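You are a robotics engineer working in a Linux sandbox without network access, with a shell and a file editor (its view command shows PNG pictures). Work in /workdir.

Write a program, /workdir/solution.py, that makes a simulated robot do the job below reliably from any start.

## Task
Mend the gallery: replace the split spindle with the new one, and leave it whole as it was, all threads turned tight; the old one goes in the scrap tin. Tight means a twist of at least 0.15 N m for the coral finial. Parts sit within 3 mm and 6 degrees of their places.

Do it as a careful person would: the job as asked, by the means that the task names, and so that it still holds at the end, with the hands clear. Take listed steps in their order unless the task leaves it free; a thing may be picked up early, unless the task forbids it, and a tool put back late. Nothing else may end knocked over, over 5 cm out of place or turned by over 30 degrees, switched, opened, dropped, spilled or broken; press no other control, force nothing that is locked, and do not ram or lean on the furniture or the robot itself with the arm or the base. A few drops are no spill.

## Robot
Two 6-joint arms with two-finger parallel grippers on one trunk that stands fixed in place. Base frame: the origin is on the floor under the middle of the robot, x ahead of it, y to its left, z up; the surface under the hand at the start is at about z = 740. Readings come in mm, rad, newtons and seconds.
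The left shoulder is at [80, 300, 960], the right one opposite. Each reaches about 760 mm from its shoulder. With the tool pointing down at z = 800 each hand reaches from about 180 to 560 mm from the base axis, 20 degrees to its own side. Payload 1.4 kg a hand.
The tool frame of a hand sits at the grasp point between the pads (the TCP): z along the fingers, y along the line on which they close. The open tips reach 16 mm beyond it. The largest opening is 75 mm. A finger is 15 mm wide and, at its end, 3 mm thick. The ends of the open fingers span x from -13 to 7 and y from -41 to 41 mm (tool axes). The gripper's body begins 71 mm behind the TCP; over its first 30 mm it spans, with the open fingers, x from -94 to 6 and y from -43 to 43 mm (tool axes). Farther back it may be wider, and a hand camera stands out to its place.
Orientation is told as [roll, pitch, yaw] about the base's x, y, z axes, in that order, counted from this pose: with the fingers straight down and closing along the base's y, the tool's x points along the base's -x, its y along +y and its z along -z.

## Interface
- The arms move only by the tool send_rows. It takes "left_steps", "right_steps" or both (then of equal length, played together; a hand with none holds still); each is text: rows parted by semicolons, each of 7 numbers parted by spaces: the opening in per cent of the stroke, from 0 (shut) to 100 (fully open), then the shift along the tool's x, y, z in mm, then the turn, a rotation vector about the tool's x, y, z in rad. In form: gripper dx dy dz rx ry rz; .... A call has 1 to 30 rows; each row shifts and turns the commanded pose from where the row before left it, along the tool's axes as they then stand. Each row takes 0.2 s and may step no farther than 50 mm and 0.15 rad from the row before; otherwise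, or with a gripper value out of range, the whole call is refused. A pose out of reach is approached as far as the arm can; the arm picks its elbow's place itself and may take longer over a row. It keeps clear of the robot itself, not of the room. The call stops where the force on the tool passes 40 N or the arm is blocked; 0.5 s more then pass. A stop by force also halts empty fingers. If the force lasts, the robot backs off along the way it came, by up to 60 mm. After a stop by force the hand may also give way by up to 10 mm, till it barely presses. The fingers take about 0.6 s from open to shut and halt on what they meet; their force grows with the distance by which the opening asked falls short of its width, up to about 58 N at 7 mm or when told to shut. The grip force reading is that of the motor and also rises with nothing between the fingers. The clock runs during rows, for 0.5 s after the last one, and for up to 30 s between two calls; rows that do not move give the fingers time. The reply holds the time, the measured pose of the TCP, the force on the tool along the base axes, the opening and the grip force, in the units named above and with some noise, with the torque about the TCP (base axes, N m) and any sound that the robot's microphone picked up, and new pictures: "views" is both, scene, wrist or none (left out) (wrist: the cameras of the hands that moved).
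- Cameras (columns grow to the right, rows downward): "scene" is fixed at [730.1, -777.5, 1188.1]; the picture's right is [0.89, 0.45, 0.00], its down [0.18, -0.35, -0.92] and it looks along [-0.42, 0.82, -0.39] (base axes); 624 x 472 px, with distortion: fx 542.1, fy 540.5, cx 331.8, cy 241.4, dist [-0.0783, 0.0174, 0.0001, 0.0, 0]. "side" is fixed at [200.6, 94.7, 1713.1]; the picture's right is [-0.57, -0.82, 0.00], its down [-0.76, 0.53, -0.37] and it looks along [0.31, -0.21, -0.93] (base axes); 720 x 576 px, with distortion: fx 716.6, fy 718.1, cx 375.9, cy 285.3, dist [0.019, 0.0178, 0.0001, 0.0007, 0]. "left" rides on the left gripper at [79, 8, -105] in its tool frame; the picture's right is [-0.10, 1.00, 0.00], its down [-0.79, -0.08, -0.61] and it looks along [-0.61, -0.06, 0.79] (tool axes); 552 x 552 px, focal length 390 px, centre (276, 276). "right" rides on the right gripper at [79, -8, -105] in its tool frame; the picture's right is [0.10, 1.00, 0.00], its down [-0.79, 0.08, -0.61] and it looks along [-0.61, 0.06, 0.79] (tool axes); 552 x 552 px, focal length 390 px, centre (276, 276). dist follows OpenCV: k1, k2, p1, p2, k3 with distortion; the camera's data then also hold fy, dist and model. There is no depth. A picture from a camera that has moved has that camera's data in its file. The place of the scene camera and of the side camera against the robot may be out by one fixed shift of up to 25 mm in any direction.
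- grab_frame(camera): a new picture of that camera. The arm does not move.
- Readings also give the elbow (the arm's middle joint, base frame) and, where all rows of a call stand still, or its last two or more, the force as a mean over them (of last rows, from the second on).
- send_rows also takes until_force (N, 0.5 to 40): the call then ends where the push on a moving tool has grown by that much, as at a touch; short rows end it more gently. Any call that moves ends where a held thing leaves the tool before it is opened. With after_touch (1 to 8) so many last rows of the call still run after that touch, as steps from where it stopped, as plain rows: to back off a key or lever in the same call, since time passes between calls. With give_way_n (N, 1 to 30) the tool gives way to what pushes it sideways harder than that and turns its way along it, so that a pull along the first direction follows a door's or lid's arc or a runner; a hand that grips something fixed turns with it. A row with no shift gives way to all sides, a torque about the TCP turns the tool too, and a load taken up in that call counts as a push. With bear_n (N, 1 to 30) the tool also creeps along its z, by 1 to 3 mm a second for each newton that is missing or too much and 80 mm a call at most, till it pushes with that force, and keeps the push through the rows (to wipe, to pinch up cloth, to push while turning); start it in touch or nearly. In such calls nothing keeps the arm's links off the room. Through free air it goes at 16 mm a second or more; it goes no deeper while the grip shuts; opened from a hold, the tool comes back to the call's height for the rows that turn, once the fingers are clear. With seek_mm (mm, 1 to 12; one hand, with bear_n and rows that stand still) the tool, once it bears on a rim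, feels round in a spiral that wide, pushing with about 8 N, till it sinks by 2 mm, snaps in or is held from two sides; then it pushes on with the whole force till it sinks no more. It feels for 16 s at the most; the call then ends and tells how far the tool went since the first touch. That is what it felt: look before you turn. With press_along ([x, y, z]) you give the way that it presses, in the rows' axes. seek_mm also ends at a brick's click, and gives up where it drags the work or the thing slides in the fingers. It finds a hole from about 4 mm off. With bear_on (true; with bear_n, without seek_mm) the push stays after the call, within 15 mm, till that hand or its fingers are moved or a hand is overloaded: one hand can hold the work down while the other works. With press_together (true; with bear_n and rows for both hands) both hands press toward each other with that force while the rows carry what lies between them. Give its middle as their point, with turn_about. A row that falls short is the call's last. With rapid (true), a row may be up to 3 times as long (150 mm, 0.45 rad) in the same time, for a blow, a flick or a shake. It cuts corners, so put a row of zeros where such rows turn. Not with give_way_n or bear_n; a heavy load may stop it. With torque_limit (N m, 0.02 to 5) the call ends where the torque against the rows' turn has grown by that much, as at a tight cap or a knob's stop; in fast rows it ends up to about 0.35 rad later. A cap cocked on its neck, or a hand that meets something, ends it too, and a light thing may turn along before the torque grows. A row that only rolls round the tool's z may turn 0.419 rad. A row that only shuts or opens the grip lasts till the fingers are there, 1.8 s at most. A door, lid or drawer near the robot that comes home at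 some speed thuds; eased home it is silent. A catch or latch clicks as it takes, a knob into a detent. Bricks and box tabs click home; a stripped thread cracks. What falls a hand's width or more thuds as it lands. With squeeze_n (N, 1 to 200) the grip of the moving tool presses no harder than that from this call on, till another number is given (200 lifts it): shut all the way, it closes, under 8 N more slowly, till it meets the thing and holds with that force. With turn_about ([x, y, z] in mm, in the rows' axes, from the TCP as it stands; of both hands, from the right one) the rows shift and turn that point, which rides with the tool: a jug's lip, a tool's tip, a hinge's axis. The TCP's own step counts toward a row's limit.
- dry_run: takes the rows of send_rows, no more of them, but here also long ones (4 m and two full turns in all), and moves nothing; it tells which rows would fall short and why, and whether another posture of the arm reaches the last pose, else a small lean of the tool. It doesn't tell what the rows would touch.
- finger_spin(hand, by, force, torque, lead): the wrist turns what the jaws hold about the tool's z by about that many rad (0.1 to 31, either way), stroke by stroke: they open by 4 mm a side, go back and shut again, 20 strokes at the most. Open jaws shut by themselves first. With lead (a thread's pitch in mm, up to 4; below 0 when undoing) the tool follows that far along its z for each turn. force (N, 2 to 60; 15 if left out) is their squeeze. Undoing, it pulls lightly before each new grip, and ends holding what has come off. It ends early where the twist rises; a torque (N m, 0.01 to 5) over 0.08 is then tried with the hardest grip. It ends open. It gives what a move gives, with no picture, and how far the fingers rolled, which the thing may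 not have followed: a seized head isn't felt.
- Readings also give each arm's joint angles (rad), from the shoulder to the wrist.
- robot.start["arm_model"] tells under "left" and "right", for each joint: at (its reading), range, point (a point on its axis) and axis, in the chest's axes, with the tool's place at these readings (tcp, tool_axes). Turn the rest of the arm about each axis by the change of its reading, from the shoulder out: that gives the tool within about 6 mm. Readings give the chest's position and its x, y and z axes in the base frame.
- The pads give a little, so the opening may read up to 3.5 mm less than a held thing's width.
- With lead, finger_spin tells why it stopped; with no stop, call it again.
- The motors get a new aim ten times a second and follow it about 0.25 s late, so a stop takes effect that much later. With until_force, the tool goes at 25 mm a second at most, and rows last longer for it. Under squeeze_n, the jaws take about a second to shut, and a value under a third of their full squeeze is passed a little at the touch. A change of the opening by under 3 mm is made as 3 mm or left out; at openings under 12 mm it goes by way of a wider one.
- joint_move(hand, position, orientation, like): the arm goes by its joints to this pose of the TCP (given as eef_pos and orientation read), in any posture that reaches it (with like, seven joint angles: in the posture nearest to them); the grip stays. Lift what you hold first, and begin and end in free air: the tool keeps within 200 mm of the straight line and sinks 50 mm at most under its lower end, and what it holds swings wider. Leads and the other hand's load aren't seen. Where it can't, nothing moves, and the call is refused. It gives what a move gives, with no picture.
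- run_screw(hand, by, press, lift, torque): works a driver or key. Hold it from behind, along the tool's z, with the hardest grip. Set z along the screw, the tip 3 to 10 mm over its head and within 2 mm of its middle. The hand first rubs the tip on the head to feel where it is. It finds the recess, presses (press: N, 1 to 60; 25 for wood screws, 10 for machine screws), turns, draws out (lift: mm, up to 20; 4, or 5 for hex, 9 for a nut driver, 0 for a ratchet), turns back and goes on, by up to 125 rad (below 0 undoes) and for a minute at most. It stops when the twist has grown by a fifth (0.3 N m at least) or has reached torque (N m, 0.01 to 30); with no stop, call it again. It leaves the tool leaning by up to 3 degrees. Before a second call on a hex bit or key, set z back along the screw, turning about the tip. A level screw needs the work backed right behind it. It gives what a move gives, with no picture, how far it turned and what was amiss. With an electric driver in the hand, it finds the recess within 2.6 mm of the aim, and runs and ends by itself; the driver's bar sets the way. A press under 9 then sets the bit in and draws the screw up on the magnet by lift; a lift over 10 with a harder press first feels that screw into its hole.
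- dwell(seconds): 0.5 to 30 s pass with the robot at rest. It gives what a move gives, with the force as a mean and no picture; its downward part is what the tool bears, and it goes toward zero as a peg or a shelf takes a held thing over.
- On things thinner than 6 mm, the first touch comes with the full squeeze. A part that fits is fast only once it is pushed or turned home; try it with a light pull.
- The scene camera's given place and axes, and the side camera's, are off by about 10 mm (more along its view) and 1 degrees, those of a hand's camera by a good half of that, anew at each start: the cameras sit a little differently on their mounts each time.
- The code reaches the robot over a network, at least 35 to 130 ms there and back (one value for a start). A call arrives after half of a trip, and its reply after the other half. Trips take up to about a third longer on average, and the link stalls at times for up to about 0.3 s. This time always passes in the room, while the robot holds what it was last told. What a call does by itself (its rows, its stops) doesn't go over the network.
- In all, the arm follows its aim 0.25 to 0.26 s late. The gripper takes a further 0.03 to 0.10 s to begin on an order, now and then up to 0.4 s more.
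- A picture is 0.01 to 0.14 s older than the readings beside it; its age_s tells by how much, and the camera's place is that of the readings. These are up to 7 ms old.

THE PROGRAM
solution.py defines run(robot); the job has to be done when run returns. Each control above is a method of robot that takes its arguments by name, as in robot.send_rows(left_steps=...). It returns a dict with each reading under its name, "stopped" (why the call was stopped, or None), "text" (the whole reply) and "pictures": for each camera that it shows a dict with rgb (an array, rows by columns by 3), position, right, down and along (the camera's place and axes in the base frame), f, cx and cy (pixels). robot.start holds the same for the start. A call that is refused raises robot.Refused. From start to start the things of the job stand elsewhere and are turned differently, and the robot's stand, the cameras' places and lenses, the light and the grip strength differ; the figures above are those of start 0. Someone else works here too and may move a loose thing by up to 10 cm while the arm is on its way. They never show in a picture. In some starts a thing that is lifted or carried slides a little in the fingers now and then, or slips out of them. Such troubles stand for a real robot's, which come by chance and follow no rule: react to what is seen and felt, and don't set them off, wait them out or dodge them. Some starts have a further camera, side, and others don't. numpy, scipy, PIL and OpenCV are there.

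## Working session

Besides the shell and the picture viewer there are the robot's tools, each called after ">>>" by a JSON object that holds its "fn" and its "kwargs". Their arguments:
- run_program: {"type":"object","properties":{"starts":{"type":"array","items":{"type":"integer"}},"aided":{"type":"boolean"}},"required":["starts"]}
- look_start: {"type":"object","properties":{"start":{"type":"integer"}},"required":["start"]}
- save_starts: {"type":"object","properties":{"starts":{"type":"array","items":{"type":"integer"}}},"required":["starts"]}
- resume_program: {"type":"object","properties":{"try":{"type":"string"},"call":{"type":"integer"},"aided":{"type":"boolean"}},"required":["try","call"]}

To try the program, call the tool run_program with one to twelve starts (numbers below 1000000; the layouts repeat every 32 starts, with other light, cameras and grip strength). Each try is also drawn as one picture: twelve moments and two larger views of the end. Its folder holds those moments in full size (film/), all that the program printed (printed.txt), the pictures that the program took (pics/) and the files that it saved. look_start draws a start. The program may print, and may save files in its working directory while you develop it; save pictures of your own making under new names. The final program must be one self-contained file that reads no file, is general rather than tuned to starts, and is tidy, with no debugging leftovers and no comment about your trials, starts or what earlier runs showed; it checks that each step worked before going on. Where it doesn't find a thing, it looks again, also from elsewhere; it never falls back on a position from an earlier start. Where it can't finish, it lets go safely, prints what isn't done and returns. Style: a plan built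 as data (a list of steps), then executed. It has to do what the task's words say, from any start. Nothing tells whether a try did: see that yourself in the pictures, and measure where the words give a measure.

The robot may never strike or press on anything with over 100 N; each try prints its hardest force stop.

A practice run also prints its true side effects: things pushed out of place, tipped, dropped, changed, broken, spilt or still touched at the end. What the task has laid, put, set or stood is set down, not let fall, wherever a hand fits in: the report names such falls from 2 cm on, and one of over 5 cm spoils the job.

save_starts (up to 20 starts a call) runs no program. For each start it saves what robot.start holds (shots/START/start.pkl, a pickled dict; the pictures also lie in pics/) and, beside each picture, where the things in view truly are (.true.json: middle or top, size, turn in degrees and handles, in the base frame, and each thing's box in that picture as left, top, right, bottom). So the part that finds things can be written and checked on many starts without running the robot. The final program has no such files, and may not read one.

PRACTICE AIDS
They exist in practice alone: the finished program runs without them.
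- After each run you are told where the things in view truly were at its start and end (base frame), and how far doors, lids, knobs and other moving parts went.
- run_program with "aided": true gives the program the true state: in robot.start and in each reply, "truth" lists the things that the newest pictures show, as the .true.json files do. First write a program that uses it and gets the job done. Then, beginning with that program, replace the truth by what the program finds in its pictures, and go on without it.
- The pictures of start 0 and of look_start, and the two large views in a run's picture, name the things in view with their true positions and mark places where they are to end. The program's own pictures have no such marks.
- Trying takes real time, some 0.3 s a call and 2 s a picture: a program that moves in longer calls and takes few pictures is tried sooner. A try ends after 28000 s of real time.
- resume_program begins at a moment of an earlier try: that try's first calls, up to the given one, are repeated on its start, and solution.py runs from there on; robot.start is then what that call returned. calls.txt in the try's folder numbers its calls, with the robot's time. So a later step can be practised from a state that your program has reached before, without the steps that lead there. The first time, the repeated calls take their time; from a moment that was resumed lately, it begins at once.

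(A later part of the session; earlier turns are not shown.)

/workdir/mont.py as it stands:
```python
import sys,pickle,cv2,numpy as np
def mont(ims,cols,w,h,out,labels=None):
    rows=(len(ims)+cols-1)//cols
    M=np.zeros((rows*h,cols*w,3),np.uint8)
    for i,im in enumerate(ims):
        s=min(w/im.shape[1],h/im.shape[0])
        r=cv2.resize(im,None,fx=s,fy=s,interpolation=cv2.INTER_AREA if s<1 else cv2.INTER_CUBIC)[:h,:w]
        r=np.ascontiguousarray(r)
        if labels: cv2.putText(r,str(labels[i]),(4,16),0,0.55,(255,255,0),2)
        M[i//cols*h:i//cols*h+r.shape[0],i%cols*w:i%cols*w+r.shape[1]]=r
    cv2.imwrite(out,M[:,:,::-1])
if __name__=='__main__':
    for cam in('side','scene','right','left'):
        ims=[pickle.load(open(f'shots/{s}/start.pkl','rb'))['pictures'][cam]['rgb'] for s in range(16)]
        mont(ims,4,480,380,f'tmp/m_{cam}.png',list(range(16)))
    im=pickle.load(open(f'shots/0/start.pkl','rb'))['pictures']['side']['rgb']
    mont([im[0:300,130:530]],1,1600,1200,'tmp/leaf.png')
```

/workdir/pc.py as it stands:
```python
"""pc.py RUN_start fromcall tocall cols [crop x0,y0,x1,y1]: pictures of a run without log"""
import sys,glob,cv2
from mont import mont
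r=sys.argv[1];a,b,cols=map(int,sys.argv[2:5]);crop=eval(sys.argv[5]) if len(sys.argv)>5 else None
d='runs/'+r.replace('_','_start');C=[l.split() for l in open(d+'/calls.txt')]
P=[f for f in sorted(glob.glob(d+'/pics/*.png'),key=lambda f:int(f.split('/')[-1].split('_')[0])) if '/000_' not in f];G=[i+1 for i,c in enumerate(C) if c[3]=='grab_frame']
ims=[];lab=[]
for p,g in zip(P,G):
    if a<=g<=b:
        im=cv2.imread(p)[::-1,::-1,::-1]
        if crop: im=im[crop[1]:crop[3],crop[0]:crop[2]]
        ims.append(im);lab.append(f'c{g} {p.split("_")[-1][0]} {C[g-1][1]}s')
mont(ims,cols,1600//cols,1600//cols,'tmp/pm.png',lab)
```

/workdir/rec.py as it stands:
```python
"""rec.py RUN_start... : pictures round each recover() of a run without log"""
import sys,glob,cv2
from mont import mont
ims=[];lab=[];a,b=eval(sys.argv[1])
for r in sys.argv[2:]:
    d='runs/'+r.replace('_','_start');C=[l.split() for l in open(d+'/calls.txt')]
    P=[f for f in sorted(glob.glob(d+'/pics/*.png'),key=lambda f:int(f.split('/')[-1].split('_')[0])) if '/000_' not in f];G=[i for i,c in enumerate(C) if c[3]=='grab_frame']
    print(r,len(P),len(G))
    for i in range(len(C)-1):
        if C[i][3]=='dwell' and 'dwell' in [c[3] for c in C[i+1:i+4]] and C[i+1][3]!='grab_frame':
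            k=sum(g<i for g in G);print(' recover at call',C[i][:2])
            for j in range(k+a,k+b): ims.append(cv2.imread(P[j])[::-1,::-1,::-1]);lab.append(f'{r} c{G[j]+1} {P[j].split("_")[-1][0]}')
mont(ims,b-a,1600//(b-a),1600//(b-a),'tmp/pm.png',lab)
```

View /workdir/runs/037_start419/film.png

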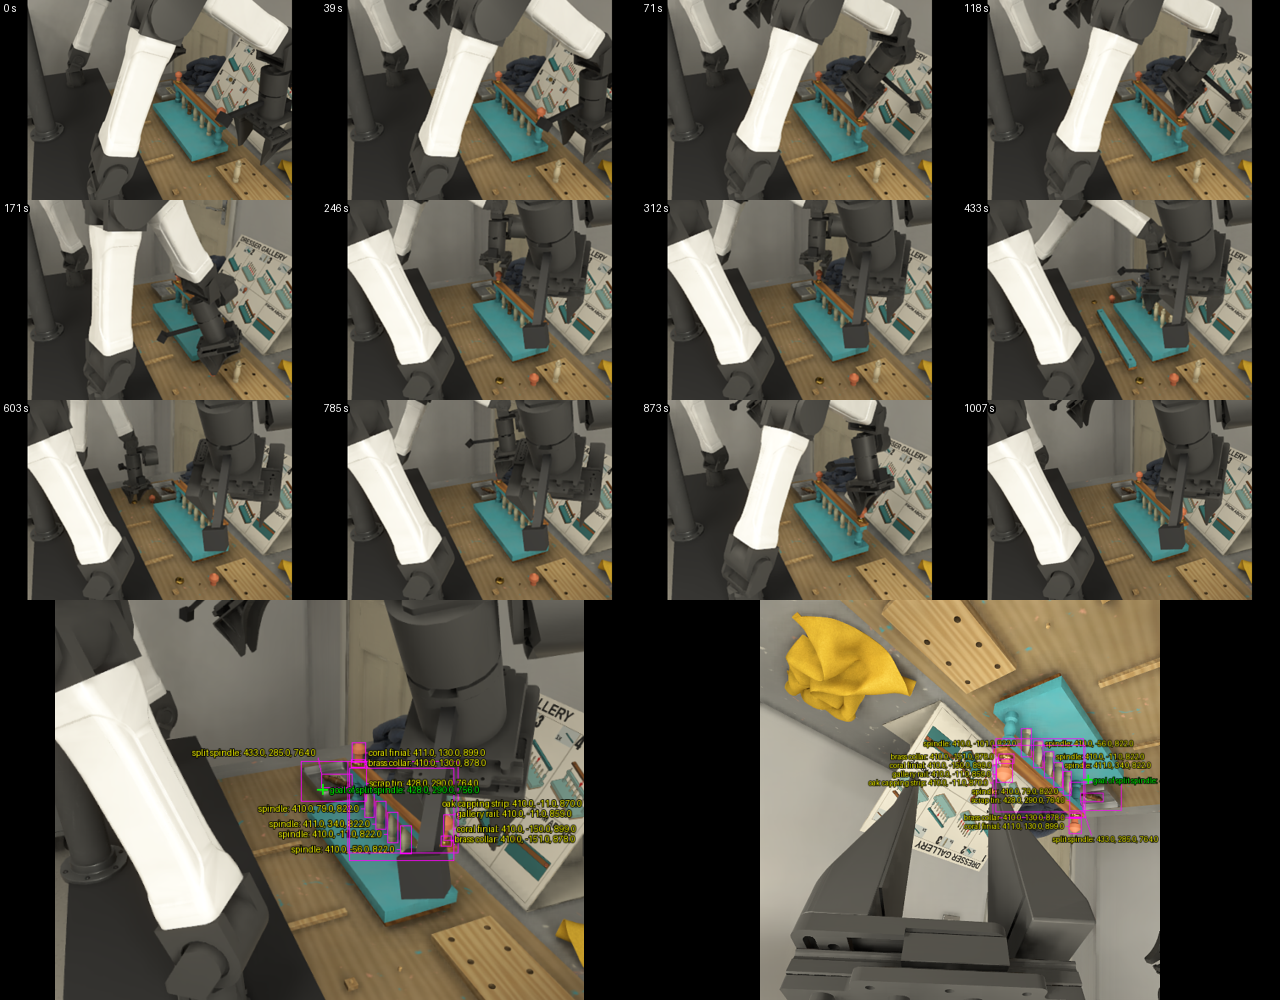

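>>> {"fn": "run_program", "kwargs": {"starts": [452,456,458,459,461,462,463,464,466,467,468,470]}}

```text
start 452: the program ran to its end; ended at 1294 s after 587 calls; force stops 0; side effects: none; picture: runs/038_start452/film.png
truly, at the start (base frame, mm): spindle middle [373.0, 204.0, 822.0], turned -45.0 degrees; spindle middle [610.0, -62.0, 796.0], turned -45.0 degrees; spindle middle [437.0, 140.0, 822.0], turned -45.0 degrees; spindle middle [469.0, 108.0, 822.0], turned -45.0 degrees; spindle middle [501.0, 76.0, 822.0], turned -45.0 degrees; gallery rail middle [437.0, 140.0, 859.0], turned -45.0 degrees; oak capping strip middle [437.0, 140.0, 870.0], turned -45.0 degrees; brass collar middle [338.0, 239.0, 878.0], turned -45.0 degrees; brass collar middle [536.0, 41.0, 878.0], turned -45.0 degrees; coral finial middle [338.0, 239.0, 899.0], turned -45.0 degrees; coral finial middle [536.0, 41.0, 899.0], turned -45.0 degrees; split spindle middle [405.0, 172.0, 822.0], turned -45.0 degrees; scrap tray top [239.0, 366.0, 756.0], turned -45.0 degrees; gallery leaflet middle [582.0, 327.0, 873.0], turned -44.0 degrees; scrap tin middle [239.0, 366.0, 764.0], turned -45.0 degrees; dresser gallery middle [412.0, 115.0, 822.0], turned -45.0 degrees
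truly, at the end (base frame, mm): spindle middle [374.0, 204.0, 822.0], turned -45.0 degrees; spindle middle [407.0, 172.0, 822.0], turned -30.0 degrees; spindle middle [438.0, 140.0, 822.0], turned -45.0 degrees; spindle middle [469.0, 108.0, 822.0], turned -45.0 degrees; spindle middle [501.0, 76.0, 822.0], turned -45.0 degrees; gallery rail middle [438.0, 140.0, 859.0], turned -46.0 degrees; oak capping strip middle [437.0, 140.0, 870.0], turned -46.0 degrees; brass collar middle [339.0, 240.0, 878.0], turned -50.0 degrees; brass collar middle [536.0, 40.0, 878.0], turned -30.0 degrees; coral finial middle [339.0, 239.0, 899.0], turned -57.0 degrees; coral finial middle [536.0, 41.0, 899.0], turned -136.0 degrees; split spindle middle [241.0, 375.0, 764.0], turned -106.0 degrees; scrap tray top [239.0, 366.0, 756.0], turned -45.0 degrees; scrap tin middle [239.0, 366.0, 764.0], turned -45.0 degrees; paint-spattered t-shirt middle [362.0, 593.0, 780.0], its own corners (two of the hem, then the upper outer ends) [[272.0, 516.0, 742.0], [356.0, 615.0, 741.0], [364.0, 446.0, 741.0], [261.0, 590.0, 741.0]], the middle of its top edge [474.0, 669.0, 746.0], 13% lying open; gallery leaflet middle [582.0, 327.0, 873.0], turned -44.0 degrees
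The gallery is mended.

start 456: the program ran to its end; ended at 1080 s after 489 calls; force stops 0; side effects: none; picture: runs/038_start456/film.png
truly, at the start (base frame, mm): spindle middle [458.0, -20.0, 822.0], turned -90.0 degrees; spindle middle [438.0, -375.0, 796.0], turned -90.0 degrees; spindle middle [458.0, -110.0, 822.0], turned -90.0 degrees; spindle middle [458.0, -155.0, 822.0], turned -90.0 degrees; spindle middle [458.0, -200.0, 822.0], turned -90.0 degrees; gallery rail middle [458.0, -110.0, 859.0], turned -90.0 degrees; oak capping strip middle [458.0, -110.0, 870.0], turned -90.0 degrees; brass collar middle [458.0, 30.0, 878.0], turned -90.0 degrees; brass collar middle [458.0, -250.0, 878.0], turned -90.0 degrees; coral finial middle [458.0, 30.0, 899.0], turned -90.0 degrees; coral finial middle [458.0, -250.0, 899.0], turned -90.0 degrees; split spindle middle [458.0, -65.0, 822.0], turned -90.0 degrees; scrap tray top [478.0, 190.0, 756.0], turned -90.0 degrees; scrap tin middle [478.0, 190.0, 764.0], turned -90.0 degrees; repair work board middle [393.0, -110.0, 753.0], turned -90.0 degrees; dresser gallery middle [423.0, -110.0, 822.0], turned -90.0 degrees
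truly, at the end (base frame, mm): spindle middle [461.0, -21.0, 822.0], turned -90.0 degrees; spindle middle [461.0, -66.0, 822.0], turned -44.0 degrees; spindle middle [461.0, -111.0, 822.0], turned -90.0 degrees; spindle middle [461.0, -156.0, 822.0], turned -90.0 degrees; spindle middle [461.0, -201.0, 822.0], turned -90.0 degrees; gallery rail middle [460.0, -112.0, 859.0], turned -90.0 degrees; oak capping strip middle [461.0, -111.0, 870.0], turned -90.0 degrees; brass collar middle [462.0, 29.0, 878.0], turned -91.0 degrees; brass collar middle [460.0, -251.0, 878.0], turned -69.0 degrees; coral finial middle [462.0, 29.0, 899.0], turned -142.0 degrees; coral finial middle [461.0, -251.0, 899.0], turned -93.0 degrees; split spindle middle [481.0, 182.0, 764.0], turned -15.0 degrees; scrap tray top [478.0, 190.0, 756.0], turned -90.0 degrees; scrap tin middle [478.0, 190.0, 764.0], turned -90.0 degrees; repair work board middle [393.0, -110.0, 753.0], turned -90.0 degrees; dresser gallery middle [426.0, -111.0, 822.0], turned -90.0 degrees
The gallery is mended.

start 458: the program ran to its end; ended at 1142 s after 527 calls; force stops 0; side effects: none; picture: runs/038_start458/film.png
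truly, at the start (base frame, mm): spindle middle [458.0, -20.0, 822.0], turned -90.0 degrees; spindle middle [438.0, -375.0, 796.0], turned -90.0 degrees; spindle middle [458.0, -110.0, 822.0], turned -90.0 degrees; spindle middle [458.0, -155.0, 822.0], turned -90.0 degrees; spindle middle [458.0, -200.0, 822.0], turned -90.0 degrees; gallery rail middle [458.0, -110.0, 859.0], turned -90.0 degrees; oak capping strip middle [458.0, -110.0, 870.0], turned -90.0 degrees; brass collar middle [458.0, 30.0, 878.0], turned -90.0 degrees; brass collar middle [458.0, -250.0, 878.0], turned -90.0 degrees; coral finial middle [458.0, 30.0, 899.0], turned -90.0 degrees; coral finial middle [458.0, -250.0, 899.0], turned -90.0 degrees; split spindle middle [458.0, -65.0, 822.0], turned -90.0 degrees; scrap tray top [478.0, 190.0, 756.0], turned -90.0 degrees; scrap tin middle [478.0, 190.0, 764.0], turned -90.0 degrees; repair work board middle [393.0, -110.0, 753.0], turned -90.0 degrees; dresser gallery middle [423.0, -110.0, 822.0], turned -90.0 degrees
truly, at the end (base frame, mm): spindle middle [460.0, -21.0, 822.0], turned -90.0 degrees; spindle middle [460.0, -65.0, 822.0], turned -45.0 degrees; spindle middle [460.0, -111.0, 822.0], turned -90.0 degrees; spindle middle [459.0, -156.0, 822.0], turned -90.0 degrees; spindle middle [459.0, -201.0, 822.0], turned -90.0 degrees; gallery rail middle [459.0, -111.0, 859.0], turned -90.0 degrees; oak capping strip middle [460.0, -111.0, 870.0], turned -90.0 degrees; brass collar middle [462.0, 29.0, 878.0], turned -103.0 degrees; brass collar middle [459.0, -251.0, 878.0], turned -70.0 degrees; coral finial middle [461.0, 30.0, 899.0], turned -146.0 degrees; coral finial middle [459.0, -250.0, 899.0], turned -175.0 degrees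; split spindle middle [476.0, 180.0, 764.0], turned -16.0 degrees; scrap tray top [478.0, 190.0, 756.0], turned -90.0 degrees; scrap tin middle [478.0, 190.0, 764.0], turned -90.0 degrees; repair work board middle [393.0, -110.0, 753.0], turned -90.0 degrees; dresser gallery middle [425.0, -110.0, 822.0], turned -90.0 degrees
The gallery is mended.

start 459: the program ran to its end; ended at 1233 s after 565 calls; force stops 0; side effects: none; picture: runs/038_start459/film.png
truly, at the start (base frame, mm): spindle middle [458.0, -20.0, 822.0], turned -90.0 degrees; spindle middle [438.0, -375.0, 796.0], turned -90.0 degrees; spindle middle [458.0, -110.0, 822.0], turned -90.0 degrees; spindle middle [458.0, -155.0, 822.0], turned -90.0 degrees; spindle middle [458.0, -200.0, 822.0], turned -90.0 degrees; gallery rail middle [458.0, -110.0, 859.0], turned -90.0 degrees; oak capping strip middle [458.0, -110.0, 870.0], turned -90.0 degrees; brass collar middle [458.0, 30.0, 878.0], turned -90.0 degrees; brass collar middle [458.0, -250.0, 878.0], turned -90.0 degrees; coral finial middle [458.0, 30.0, 899.0], turned -90.0 degrees; coral finial middle [458.0, -250.0, 899.0], turned -90.0 degrees; split spindle middle [458.0, -65.0, 822.0], turned -90.0 degrees; scrap tray top [478.0, 190.0, 756.0], turned -90.0 degrees; scrap tin middle [478.0, 190.0, 764.0], turned -90.0 degrees; repair work board middle [393.0, -110.0, 753.0], turned -90.0 degrees; dresser gallery middle [423.0, -110.0, 822.0], turned -90.0 degrees
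truly, at the end (base frame, mm): spindle middle [459.0, -20.0, 822.0], turned -90.0 degrees; spindle middle [459.0, -65.0, 822.0], turned -60.0 degrees; spindle middle [459.0, -110.0, 822.0], turned -90.0 degrees; spindle middle [459.0, -155.0, 822.0], turned -90.0 degrees; spindle middle [459.0, -200.0, 822.0], turned -90.0 degrees; gallery rail middle [458.0, -111.0, 859.0], turned -90.0 degrees; oak capping strip middle [459.0, -111.0, 870.0], turned -90.0 degrees; brass collar middle [459.0, 31.0, 878.0], turned -64.0 degrees; brass collar middle [459.0, -250.0, 878.0], turned -92.0 degrees; coral finial middle [459.0, 30.0, 899.0], turned -171.0 degrees; coral finial middle [459.0, -250.0, 899.0], turned -120.0 degrees; split spindle middle [476.0, 188.0, 764.0], turned -16.0 degrees; scrap tray top [478.0, 190.0, 756.0], turned -90.0 degrees; scrap tin middle [478.0, 190.0, 764.0], turned -90.0 degrees; repair work board middle [393.0, -110.0, 753.0], turned -90.0 degrees; dresser gallery middle [424.0, -110.0, 822.0], turned -90.0 degrees
take off right collar: stopped in row 6 (right hand): the held thing left the tool; the commanded pose is now the measured one
put on left collar: the left collar is not where it should be
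The gallery is mended.

start 461: the program ran to its end; ended at 1006 s after 460 calls; force stops 0; side effects: none; picture: runs/038_start461/film.png
truly, at the start (base frame, mm): spindle middle [458.0, 30.0, 822.0], turned -90.0 degrees; spindle middle [438.0, -325.0, 796.0], turned -90.0 degrees; spindle middle [458.0, -60.0, 822.0], turned -90.0 degrees; spindle middle [458.0, -105.0, 822.0], turned -90.0 degrees; spindle middle [458.0, -150.0, 822.0], turned -90.0 degrees; gallery rail middle [458.0, -60.0, 859.0], turned -90.0 degrees; oak capping strip middle [458.0, -60.0, 870.0], turned -90.0 degrees; brass collar middle [458.0, 80.0, 878.0], turned -90.0 degrees; brass collar middle [458.0, -200.0, 878.0], turned -90.0 degrees; coral finial middle [458.0, 80.0, 899.0], turned -90.0 degrees; coral finial middle [458.0, -200.0, 899.0], turned -90.0 degrees; split spindle middle [458.0, -15.0, 822.0], turned -90.0 degrees; scrap tray top [478.0, 240.0, 756.0], turned -90.0 degrees; scrap tin middle [478.0, 240.0, 764.0], turned -90.0 degrees; repair work board middle [393.0, -60.0, 753.0], turned -90.0 degrees; dresser gallery middle [423.0, -60.0, 822.0], turned -90.0 degrees
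truly, at the end (base frame, mm): spindle middle [459.0, 30.0, 822.0], turned -90.0 degrees; spindle middle [459.0, -16.0, 822.0], turned -60.0 degrees; spindle middle [459.0, -60.0, 822.0], turned -90.0 degrees; spindle middle [459.0, -105.0, 822.0], turned -90.0 degrees; spindle middle [459.0, -150.0, 822.0], turned -90.0 degrees; gallery rail middle [459.0, -61.0, 859.0], turned -90.0 degrees; oak capping strip middle [459.0, -61.0, 870.0], turned -90.0 degrees; brass collar middle [459.0, 80.0, 878.0], turned -90.0 degrees; brass collar middle [459.0, -200.0, 878.0], turned -75.0 degrees; coral finial middle [459.0, 80.0, 899.0], turned 148.0 degrees; coral finial middle [460.0, -200.0, 899.0], turned -162.0 degrees; split spindle middle [480.0, 234.0, 764.0], turned 0.0 degrees; scrap tray top [478.0, 240.0, 756.0], turned -90.0 degrees; scrap tin middle [478.0, 240.0, 764.0], turned -90.0 degrees; repair work board middle [393.0, -60.0, 753.0], turned -90.0 degrees
The gallery is mended.

start 462: the program ran to its end; ended at 1105 s after 491 calls; force stops 0; side effects: none; picture: runs/038_start462/film.png
truly, at the start (base frame, mm): spindle middle [408.0, -20.0, 822.0], turned -90.0 degrees; spindle middle [388.0, -375.0, 796.0], turned -90.0 degrees; spindle middle [408.0, -110.0, 822.0], turned -90.0 degrees; spindle middle [408.0, -155.0, 822.0], turned -90.0 degrees; spindle middle [408.0, -200.0, 822.0], turned -90.0 degrees; gallery rail middle [408.0, -110.0, 859.0], turned -90.0 degrees; oak capping strip middle [408.0, -110.0, 870.0], turned -90.0 degrees; brass collar middle [408.0, 30.0, 878.0], turned -90.0 degrees; brass collar middle [408.0, -250.0, 878.0], turned -90.0 degrees; coral finial middle [408.0, 30.0, 899.0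], turned -90.0 degrees; coral finial middle [408.0, -250.0, 899.0], turned -90.0 degrees; split spindle middle [408.0, -65.0, 822.0], turned -90.0 degrees; scrap tray top [428.0, 190.0, 756.0], turned -90.0 degrees; scrap tin middle [428.0, 190.0, 764.0], turned -90.0 degrees; repair work board middle [343.0, -110.0, 753.0], turned -90.0 degrees; dresser gallery middle [373.0, -110.0, 822.0], turned -90.0 degrees
truly, at the end (base frame, mm): spindle middle [410.0, -21.0, 822.0], turned -90.0 degrees; spindle middle [410.0, -65.0, 822.0], turned -45.0 degrees; spindle middle [410.0, -111.0, 822.0], turned -90.0 degrees; spindle middle [411.0, -155.0, 822.0], turned -90.0 degrees; spindle middle [411.0, -200.0, 822.0], turned -90.0 degrees; gallery rail middle [410.0, -111.0, 859.0], turned -90.0 degrees; oak capping strip middle [410.0, -111.0, 870.0], turned -90.0 degrees; brass collar middle [410.0, 30.0, 878.0], turned -146.0 degrees; brass collar middle [411.0, -251.0, 878.0], turned -79.0 degrees; coral finial middle [410.0, 29.0, 899.0], turned -139.0 degrees; coral finial middle [412.0, -251.0, 899.0], turned -163.0 degrees; split spindle middle [429.0, 180.0, 764.0], turned -15.0 degrees; scrap tray top [428.0, 190.0, 756.0], turned -90.0 degrees; scrap tin middle [428.0, 190.0, 764.0], turned -90.0 degrees; dresser gallery middle [376.0, -111.0, 822.0], turned -90.0 degrees; repair work board middle [343.0, -110.0, 753.0], turned -90.0 degrees
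screw on left finial: the left finial is not where it should be
The gallery is mended.

start 463: the program ran to its end; ended at 1141 s after 522 calls; force stops 0; side effects: none; picture: runs/038_start463/film.png
truly, at the start (base frame, mm): spindle middle [408.0, 30.0, 822.0], turned -90.0 degrees; spindle middle [388.0, -325.0, 796.0], turned -90.0 degrees; spindle middle [408.0, -60.0, 822.0], turned -90.0 degrees; spindle middle [408.0, -105.0, 822.0], turned -90.0 degrees; spindle middle [408.0, -150.0, 822.0], turned -90.0 degrees; gallery rail middle [408.0, -60.0, 859.0], turned -90.0 degrees; oak capping strip middle [408.0, -60.0, 870.0], turned -90.0 degrees; brass collar middle [408.0, 80.0, 878.0], turned -90.0 degrees; brass collar middle [408.0, -200.0, 878.0], turned -90.0 degrees; coral finial middle [408.0, 80.0, 899.0], turned -90.0 degrees; coral finial middle [408.0, -200.0, 899.0], turned -90.0 degrees; split spindle middle [408.0, -15.0, 822.0], turned -90.0 degrees; scrap tray top [428.0, 240.0, 756.0], turned -90.0 degrees; scrap tin middle [428.0, 240.0, 764.0], turned -90.0 degrees; dresser gallery middle [373.0, -60.0, 822.0], turned -90.0 degrees; repair work board middle [343.0, -60.0, 753.0], turned -90.0 degrees
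truly, at the end (base frame, mm): spindle middle [409.0, 30.0, 822.0], turned -90.0 degrees; spindle middle [409.0, -15.0, 822.0], turned -58.0 degrees; spindle middle [409.0, -60.0, 822.0], turned -90.0 degrees; spindle middle [408.0, -105.0, 822.0], turned -90.0 degrees; spindle middle [408.0, -150.0, 822.0], turned -90.0 degrees; gallery rail middle [408.0, -60.0, 859.0], turned -90.0 degrees; oak capping strip middle [409.0, -60.0, 870.0], turned -90.0 degrees; brass collar middle [409.0, 81.0, 878.0], turned -88.0 degrees; brass collar middle [408.0, -201.0, 878.0], turned -76.0 degrees; coral finial middle [409.0, 80.0, 899.0], turned -133.0 degrees; coral finial middle [408.0, -200.0, 899.0], turned 153.0 degrees; split spindle middle [429.0, 234.0, 764.0], turned -15.0 degrees; scrap tray top [428.0, 240.0, 756.0], turned -90.0 degrees; scrap tin middle [428.0, 240.0, 764.0], turned -90.0 degrees; repair work board middle [343.0, -60.0, 753.0], turned -90.0 degrees; dresser gallery middle [374.0, -60.0, 822.0], turned -90.0 degrees
put on rail: stopped in row 8 (right hand): the held thing left the tool; the commanded pose is now the measured one
The gallery is mended.

start 464: the program ran to its end; ended at 1045 s after 484 calls; force stops 0; side effects: none; picture: runs/038_start464/film.png
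truly, at the start (base frame, mm): spindle middle [408.0, 30.0, 822.0], turned -90.0 degrees; spindle middle [388.0, -325.0, 796.0], turned -90.0 degrees; spindle middle [408.0, -60.0, 822.0], turned -90.0 degrees; spindle middle [408.0, -105.0, 822.0], turned -90.0 degrees; spindle middle [408.0, -150.0, 822.0], turned -90.0 degrees; gallery rail middle [408.0, -60.0, 859.0], turned -90.0 degrees; oak capping strip middle [408.0, -60.0, 870.0], turned -90.0 degrees; brass collar middle [408.0, 80.0, 878.0], turned -90.0 degrees; brass collar middle [408.0, -200.0, 878.0], turned -90.0 degrees; coral finial middle [408.0, 80.0, 899.0], turned -90.0 degrees; coral finial middle [408.0, -200.0, 899.0], turned -90.0 degrees; split spindle middle [408.0, -15.0, 822.0], turned -90.0 degrees; scrap tray top [428.0, 240.0, 756.0], turned -90.0 degrees; scrap tin middle [428.0, 240.0, 764.0], turned -90.0 degrees; dresser gallery middle [373.0, -60.0, 822.0], turned -90.0 degrees; repair work board middle [343.0, -60.0, 753.0], turned -90.0 degrees
truly, at the end (base frame, mm): spindle middle [410.0, 29.0, 822.0], turned -90.0 degrees; spindle middle [410.0, -16.0, 822.0], turned 89.0 degrees; spindle middle [409.0, -61.0, 822.0], turned -90.0 degrees; spindle middle [409.0, -106.0, 822.0], turned -90.0 degrees; spindle middle [408.0, -151.0, 822.0], turned -90.0 degrees; gallery rail middle [409.0, -61.0, 859.0], turned -90.0 degrees; oak capping strip middle [409.0, -61.0, 870.0], turned -90.0 degrees; brass collar middle [410.0, 80.0, 878.0], turned -90.0 degrees; brass collar middle [408.0, -201.0, 878.0], turned -111.0 degrees; coral finial middle [410.0, 80.0, 899.0], turned -131.0 degrees; coral finial middle [408.0, -200.0, 899.0], turned -156.0 degrees; split spindle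 middle [427.0, 234.0, 764.0], turned -15.0 degrees; scrap tray top [428.0, 240.0, 756.0], turned -90.0 degrees; scrap tin middle [428.0, 240.0, 764.0], turned -90.0 degrees; repair work board middle [343.0, -60.0, 753.0], turned -90.0 degrees; dresser gallery middle [374.0, -60.0, 822.0], turned -90.0 degrees
put on new spindle: the new spindle is not where it should be
put on right collar: the fingers do not get round the right collar
The gallery is mended.

start 466: the program ran to its end; ended at 1130 s after 499 calls; force stops 0; side effects: none; picture: runs/038_start466/film.png
truly, at the start (base frame, mm): spindle middle [408.0, -20.0, 822.0], turned -90.0 degrees; spindle middle [388.0, -375.0, 796.0], turned -90.0 degrees; spindle middle [408.0, -110.0, 822.0], turned -90.0 degrees; spindle middle [408.0, -155.0, 822.0], turned -90.0 degrees; spindle middle [408.0, -200.0, 822.0], turned -90.0 degrees; gallery rail middle [408.0, -110.0, 859.0], turned -90.0 degrees; oak capping strip middle [408.0, -110.0, 870.0], turned -90.0 degrees; brass collar middle [408.0, 30.0, 878.0], turned -90.0 degrees; brass collar middle [408.0, -250.0, 878.0], turned -90.0 degrees; coral finial middle [408.0, 30.0, 899.0], turned -90.0 degrees; coral finial middle [408.0, -250.0, 899.0], turned -90.0 degrees; split spindle middle [408.0, -65.0, 822.0], turned -90.0 degrees; scrap tray top [428.0, 190.0, 756.0], turned -90.0 degrees; scrap tin middle [428.0, 190.0, 764.0], turned -90.0 degrees; repair work board middle [343.0, -110.0, 753.0], turned -90.0 degrees; dresser gallery middle [373.0, -110.0, 822.0], turned -90.0 degrees
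truly, at the end (base frame, mm): spindle middle [409.0, -20.0, 822.0], turned -90.0 degrees; spindle middle [409.0, -66.0, 822.0], turned -45.0 degrees; spindle middle [409.0, -110.0, 822.0], turned -90.0 degrees; spindle middle [409.0, -155.0, 822.0], turned -90.0 degrees; spindle middle [409.0, -200.0, 822.0], turned -90.0 degrees; gallery rail middle [409.0, -111.0, 859.0], turned -90.0 degrees; oak capping strip middle [408.0, -111.0, 870.0], turned -90.0 degrees; brass collar middle [409.0, 30.0, 878.0], turned -135.0 degrees; brass collar middle [408.0, -250.0, 878.0], turned -89.0 degrees; coral finial middle [409.0, 30.0, 899.0], turned 129.0 degrees; coral finial middle [409.0, -250.0, 899.0], turned 168.0 degrees; split spindle middle [428.0, 184.0, 764.0], turned -16.0 degrees; scrap tray top [428.0, 190.0, 756.0], turned -90.0 degrees; scrap tin middle [428.0, 190.0, 764.0], turned -90.0 degrees; dresser gallery middle [374.0, -110.0, 822.0], turned -90.0 degrees; repair work board middle [343.0, -110.0, 753.0], turned -90.0 degrees
The gallery is mended.

start 467: the program ran to its end; ended at 1095 s after 499 calls; force stops 0; side effects: none; picture: runs/038_start467/film.png
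truly, at the start (base frame, mm): spindle middle [458.0, -120.0, 822.0], turned -90.0 degrees; spindle middle [438.0, -475.0, 796.0], turned -90.0 degrees; spindle middle [458.0, -210.0, 822.0], turned -90.0 degrees; spindle middle [458.0, -255.0, 822.0], turned -90.0 degrees; spindle middle [458.0, -300.0, 822.0], turned -90.0 degrees; gallery rail middle [458.0, -210.0, 859.0], turned -90.0 degrees; oak capping strip middle [458.0, -210.0, 870.0], turned -90.0 degrees; brass collar middle [458.0, -70.0, 878.0], turned -90.0 degrees; brass collar middle [458.0, -350.0, 878.0], turned -90.0 degrees; coral finial middle [458.0, -70.0, 899.0], turned -90.0 degrees; coral finial middle [458.0, -350.0, 899.0], turned -90.0 degrees; split spindle middle [458.0, -165.0, 822.0], turned -90.0 degrees; scrap tray top [478.0, 90.0, 756.0], turned -90.0 degrees; dresser gallery middle [423.0, -210.0, 822.0], turned -90.0 degrees; repair work board middle [393.0, -210.0, 753.0], turned -90.0 degrees; scrap tin middle [478.0, 90.0, 764.0], turned -90.0 degrees
truly, at the end (base frame, mm): spindle middle [458.0, -120.0, 822.0], turned -90.0 degrees; spindle middle [458.0, -165.0, 822.0], turned -45.0 degrees; spindle middle [458.0, -210.0, 822.0], turned -90.0 degrees; spindle middle [458.0, -255.0, 822.0], turned -90.0 degrees; spindle middle [458.0, -300.0, 822.0], turned -90.0 degrees; gallery rail middle [457.0, -210.0, 859.0], turned -90.0 degrees; oak capping strip middle [457.0, -210.0, 870.0], turned -90.0 degrees; brass collar middle [457.0, -69.0, 878.0], turned -87.0 degrees; brass collar middle [458.0, -349.0, 878.0], turned -91.0 degrees; coral finial middle [458.0, -70.0, 899.0], turned -117.0 degrees; coral finial middle [458.0, -350.0, 899.0], turned -109.0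 degrees; split spindle middle [491.0, 93.0, 763.0], turned -77.0 degrees; scrap tray top [478.0, 90.0, 756.0], turned -90.0 degrees; dresser gallery middle [423.0, -210.0, 822.0], turned -90.0 degrees; repair work board middle [393.0, -210.0, 753.0], turned -90.0 degrees
The gallery is mended.

start 468: the program ran to its end; ended at 1122 s after 496 calls; force stops 0; side effects: none; picture: runs/038_start468/film.png
truly, at the start (base frame, mm): spindle middle [458.0, -20.0, 822.0], turned -90.0 degrees; spindle middle [438.0, -375.0, 796.0], turned -90.0 degrees; spindle middle [458.0, -110.0, 822.0], turned -90.0 degrees; spindle middle [458.0, -155.0, 822.0], turned -90.0 degrees; spindle middle [458.0, -200.0, 822.0], turned -90.0 degrees; gallery rail middle [458.0, -110.0, 859.0], turned -90.0 degrees; oak capping strip middle [458.0, -110.0, 870.0], turned -90.0 degrees; brass collar middle [458.0, 30.0, 878.0], turned -90.0 degrees; brass collar middle [458.0, -250.0, 878.0], turned -90.0 degrees; coral finial middle [458.0, 30.0, 899.0], turned -90.0 degrees; coral finial middle [458.0, -250.0, 899.0], turned -90.0 degrees; split spindle middle [458.0, -65.0, 822.0], turned -90.0 degrees; scrap tray top [478.0, 190.0, 756.0], turned -90.0 degrees; scrap tin middle [478.0, 190.0, 764.0], turned -90.0 degrees; repair work board middle [393.0, -110.0, 753.0], turned -90.0 degrees; dresser gallery middle [423.0, -110.0, 822.0], turned -90.0 degrees
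truly, at the end (base frame, mm): spindle middle [459.0, -20.0, 822.0], turned -90.0 degrees; spindle middle [458.0, -65.0, 822.0], turned -45.0 degrees; spindle middle [458.0, -110.0, 822.0], turned -90.0 degrees; spindle middle [458.0, -155.0, 822.0], turned -90.0 degrees; spindle middle [458.0, -200.0, 822.0], turned -90.0 degrees; gallery rail middle [458.0, -111.0, 859.0], turned -90.0 degrees; oak capping strip middle [458.0, -111.0, 870.0], turned -90.0 degrees; brass collar middle [459.0, 31.0, 878.0], turned -101.0 degrees; brass collar middle [458.0, -251.0, 878.0], turned -91.0 degrees; coral finial middle [459.0, 30.0, 899.0], turned -28.0 degrees; coral finial middle [458.0, -250.0, 899.0], turned 169.0 degrees; split spindle middle [476.0, 178.0, 764.0], turned -15.0 degrees; scrap tray top [478.0, 190.0, 756.0], turned -90.0 degrees; scrap tin middle [478.0, 190.0, 764.0], turned -90.0 degrees; repair work board middle [393.0, -110.0, 753.0], turned -90.0 degrees; dresser gallery middle [424.0, -110.0, 822.0], turned -90.0 degrees
The gallery is mended.

start 470: the program ran to its end; ended at 1238 s after 553 calls; force stops 0; side effects: none; picture: runs/038_start470/film.png
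truly, at the start (base frame, mm): spindle middle [508.0, -70.0, 822.0], turned -90.0 degrees; spindle middle [488.0, -425.0, 796.0], turned -90.0 degrees; spindle middle [508.0, -160.0, 822.0], turned -90.0 degrees; spindle middle [508.0, -205.0, 822.0], turned -90.0 degrees; spindle middle [508.0, -250.0, 822.0], turned -90.0 degrees; gallery rail middle [508.0, -160.0, 859.0], turned -90.0 degrees; oak capping strip middle [508.0, -160.0, 870.0], turned -90.0 degrees; brass collar middle [508.0, -20.0, 878.0], turned -90.0 degrees; brass collar middle [508.0, -300.0, 878.0], turned -90.0 degrees; coral finial middle [508.0, -20.0, 899.0], turned -90.0 degrees; coral finial middle [508.0, -300.0, 899.0], turned -90.0 degrees; split spindle middle [508.0, -115.0, 822.0], turned -90.0 degrees; scrap tray top [528.0, 140.0, 756.0], turned -90.0 degrees; repair work board middle [443.0, -160.0, 753.0], turned -90.0 degrees; dresser gallery middle [473.0, -160.0, 822.0], turned -90.0 degrees; scrap tin middle [528.0, 140.0, 764.0], turned -90.0 degrees
truly, at the end (base frame, mm): spindle middle [508.0, -70.0, 822.0], turned -90.0 degrees; spindle middle [508.0, -115.0, 822.0], turned -59.0 degrees; spindle middle [508.0, -160.0, 822.0], turned -90.0 degrees; spindle middle [509.0, -205.0, 822.0], turned -90.0 degrees; spindle middle [509.0, -250.0, 822.0], turned -90.0 degrees; gallery rail middle [508.0, -160.0, 859.0], turned -89.0 degrees; oak capping strip middle [508.0, -160.0, 870.0], turned -90.0 degrees; brass collar middle [508.0, -20.0, 878.0], turned -88.0 degrees; brass collar middle [510.0, -300.0, 878.0], turned -85.0 degrees; coral finial middle [508.0, -19.0, 899.0], turned -82.0 degrees; coral finial middle [509.0, -299.0, 899.0], turned -173.0 degrees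; split spindle middle [527.0, 139.0, 764.0], turned 1.0 degrees; scrap tray top [528.0, 140.0, 756.0], turned -90.0 degrees; repair work board middle [443.0, -160.0, 753.0], turned -90.0 degrees; dresser gallery middle [474.0, -160.0, 822.0], turned -90.0 degrees
The gallery is mended.
```

```bash
cd /workdir; export OMP_NUM_THREADS=1; python3 rec.py "-2,3" 038_459 038_462 038_463 038_464
```

```text
038_459 213 213
 recover at call ['82', '209.9']
 recover at call ['334', '721.9']
038_462 188 188
 recover at call ['300', '664.3']
038_463 205 205
 recover at call ['223', '505.4']
038_464 187 187
 recover at call ['191', '457.1']
 recover at call ['380', '831.0']
```

View /workdir/tmp/pm.png

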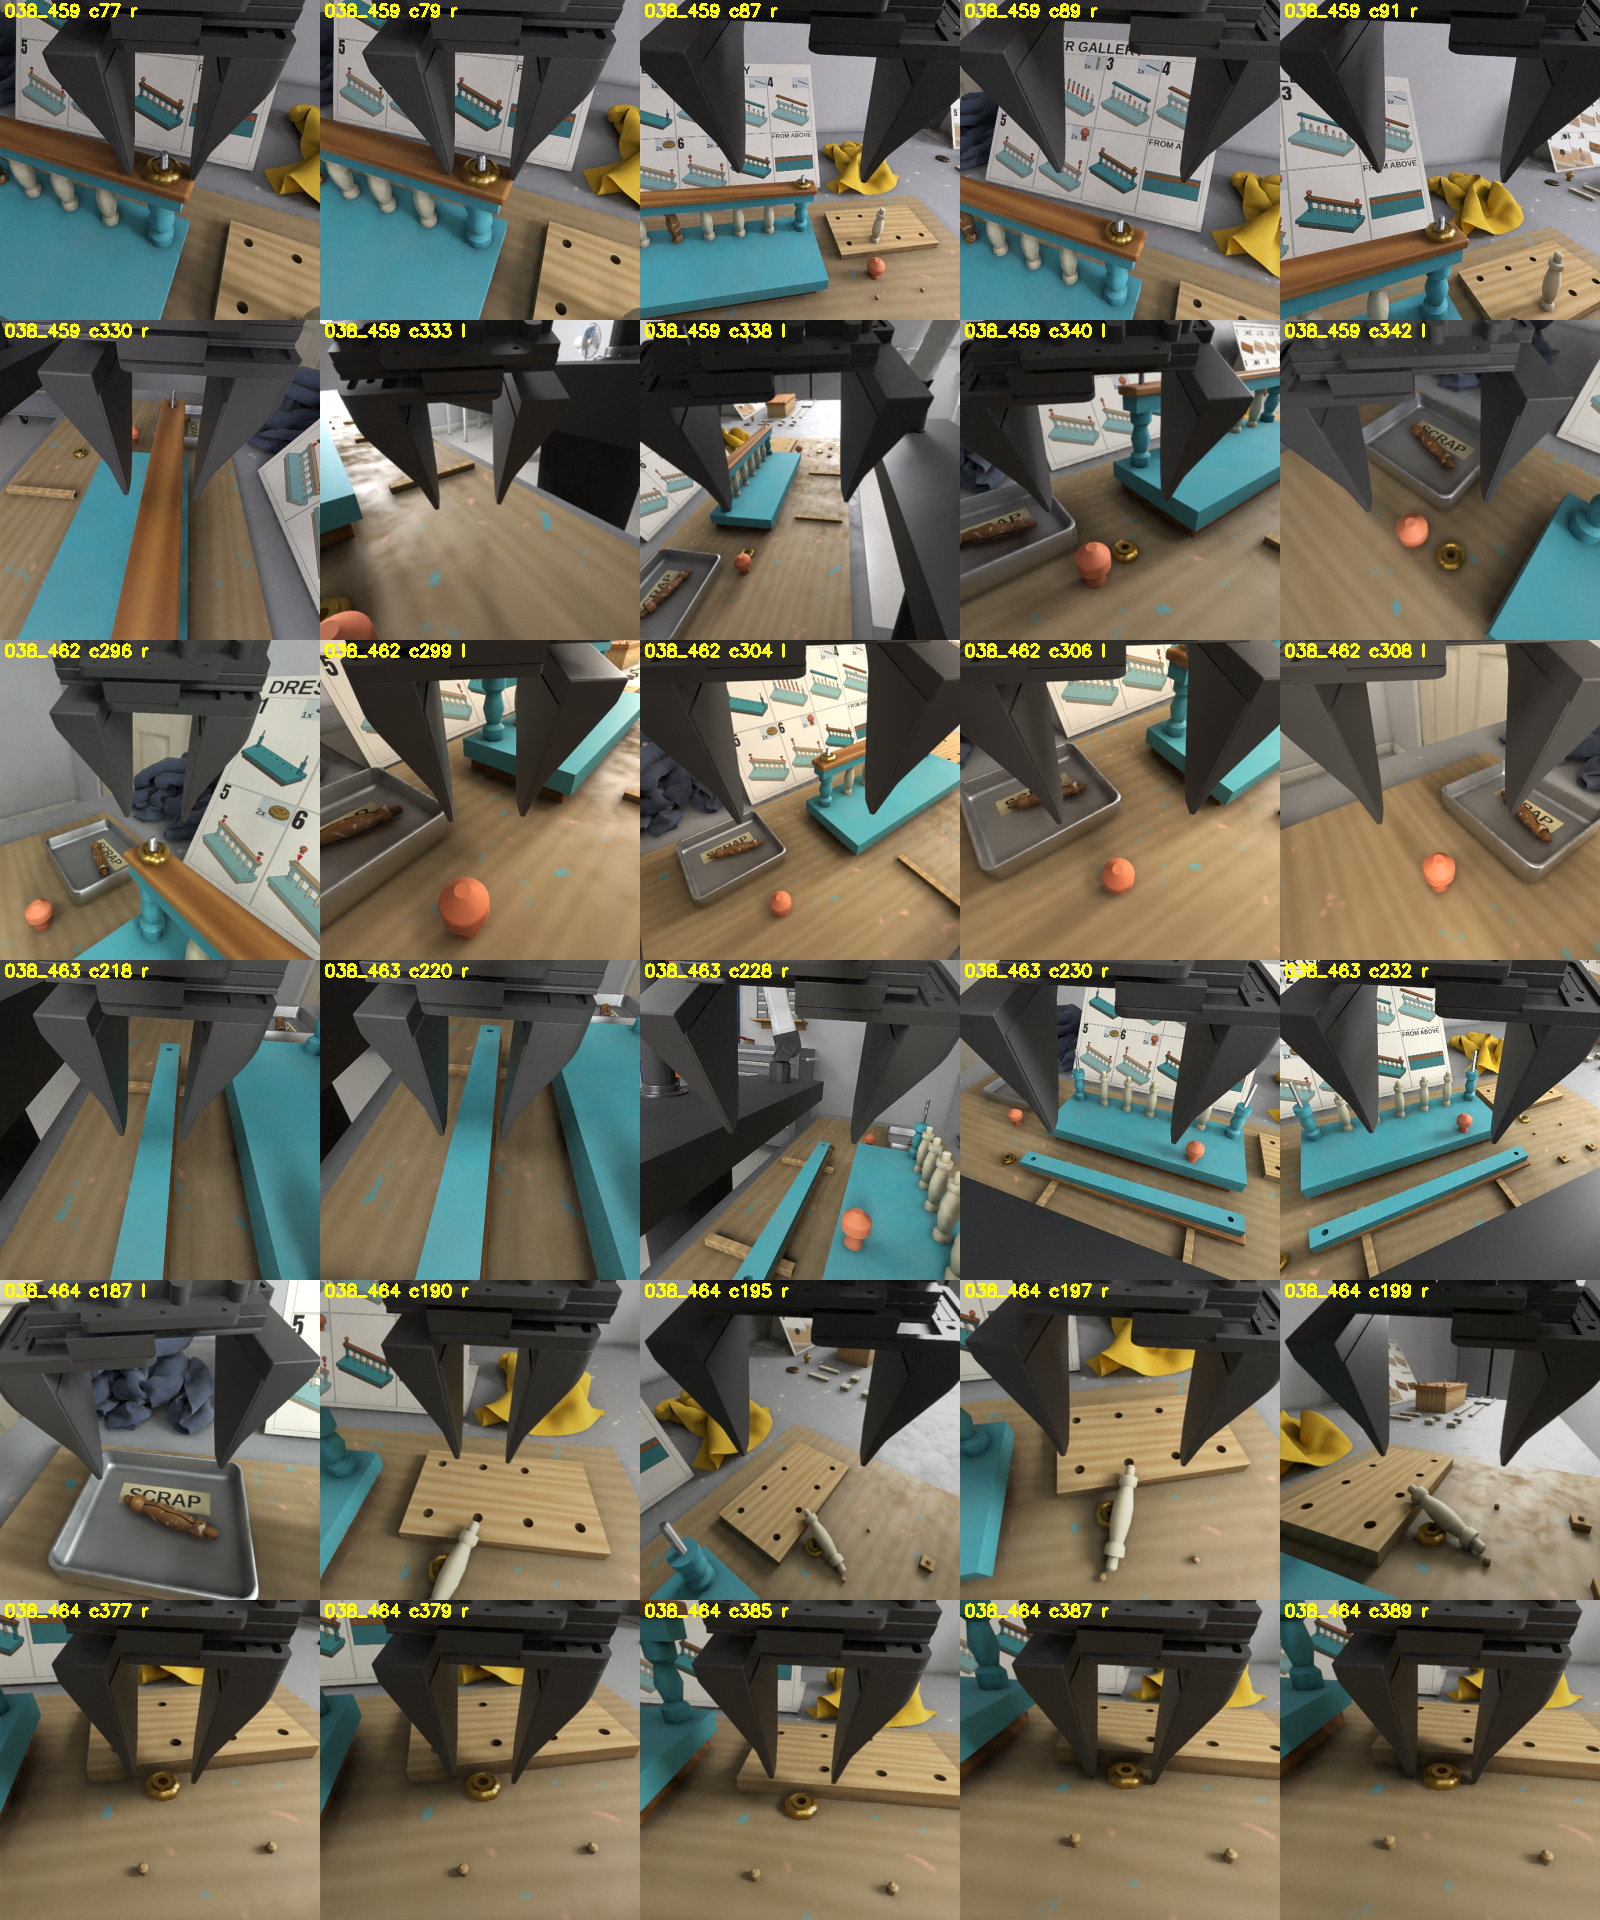

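```bash
cd /workdir; export OMP_NUM_THREADS=1; sed -n 55,100p runs/038_start464/calls.txt | awk '{printf "%s:%s:%s  ", $1,$2,$4}'; python3 pc.py 038_464 58 98 5; ls runs/038_start464/film
```

```text
55:153.7:send_rows  56:154.8:send_rows  57:156.6:send_rows  58:156.6:grab_frame  59:163.7:send_rows  60:164.8:send_rows  61:164.9:grab_frame  62:168.1:send_rows  63:170.9:send_rows  64:170.9:grab_frame  65:176.0:send_rows  66:176.1:grab_frame  67:179.1:send_rows  68:179.1:grab_frame  69:180.9:send_rows  70:183.4:send_rows  71:183.5:grab_frame  72:188.8:send_rows  73:188.9:grab_frame  74:192.0:send_rows  75:194.6:send_rows  76:194.6:grab_frame  77:200.2:send_rows  78:205.0:send_rows  79:205.0:grab_frame  80:210.3:send_rows  81:210.3:grab_frame  82:214.5:send_rows  83:218.5:send_rows  84:218.5:grab_frame  85:222.8:send_rows  86:226.8:send_rows  87:226.9:grab_frame  88:231.1:send_rows  89:234.9:send_rows  90:234.9:grab_frame  91:239.2:send_rows  92:243.2:send_rows  93:243.3:grab_frame  94:246.1:send_rows  95:246.2:grab_frame  96:250.4:send_rows  97:254.4:send_rows  98:254.4:grab_frame  99:258.7:send_rows  100:262.7:send_rows  00_0s.png
01_40s.png
02_73s.png
03_123s.png
04_189s.png
05_239s.png
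06_337s.png
07_422s.png
08_591s.png
09_816s.png
10_910s.png
11_1045s.png
```

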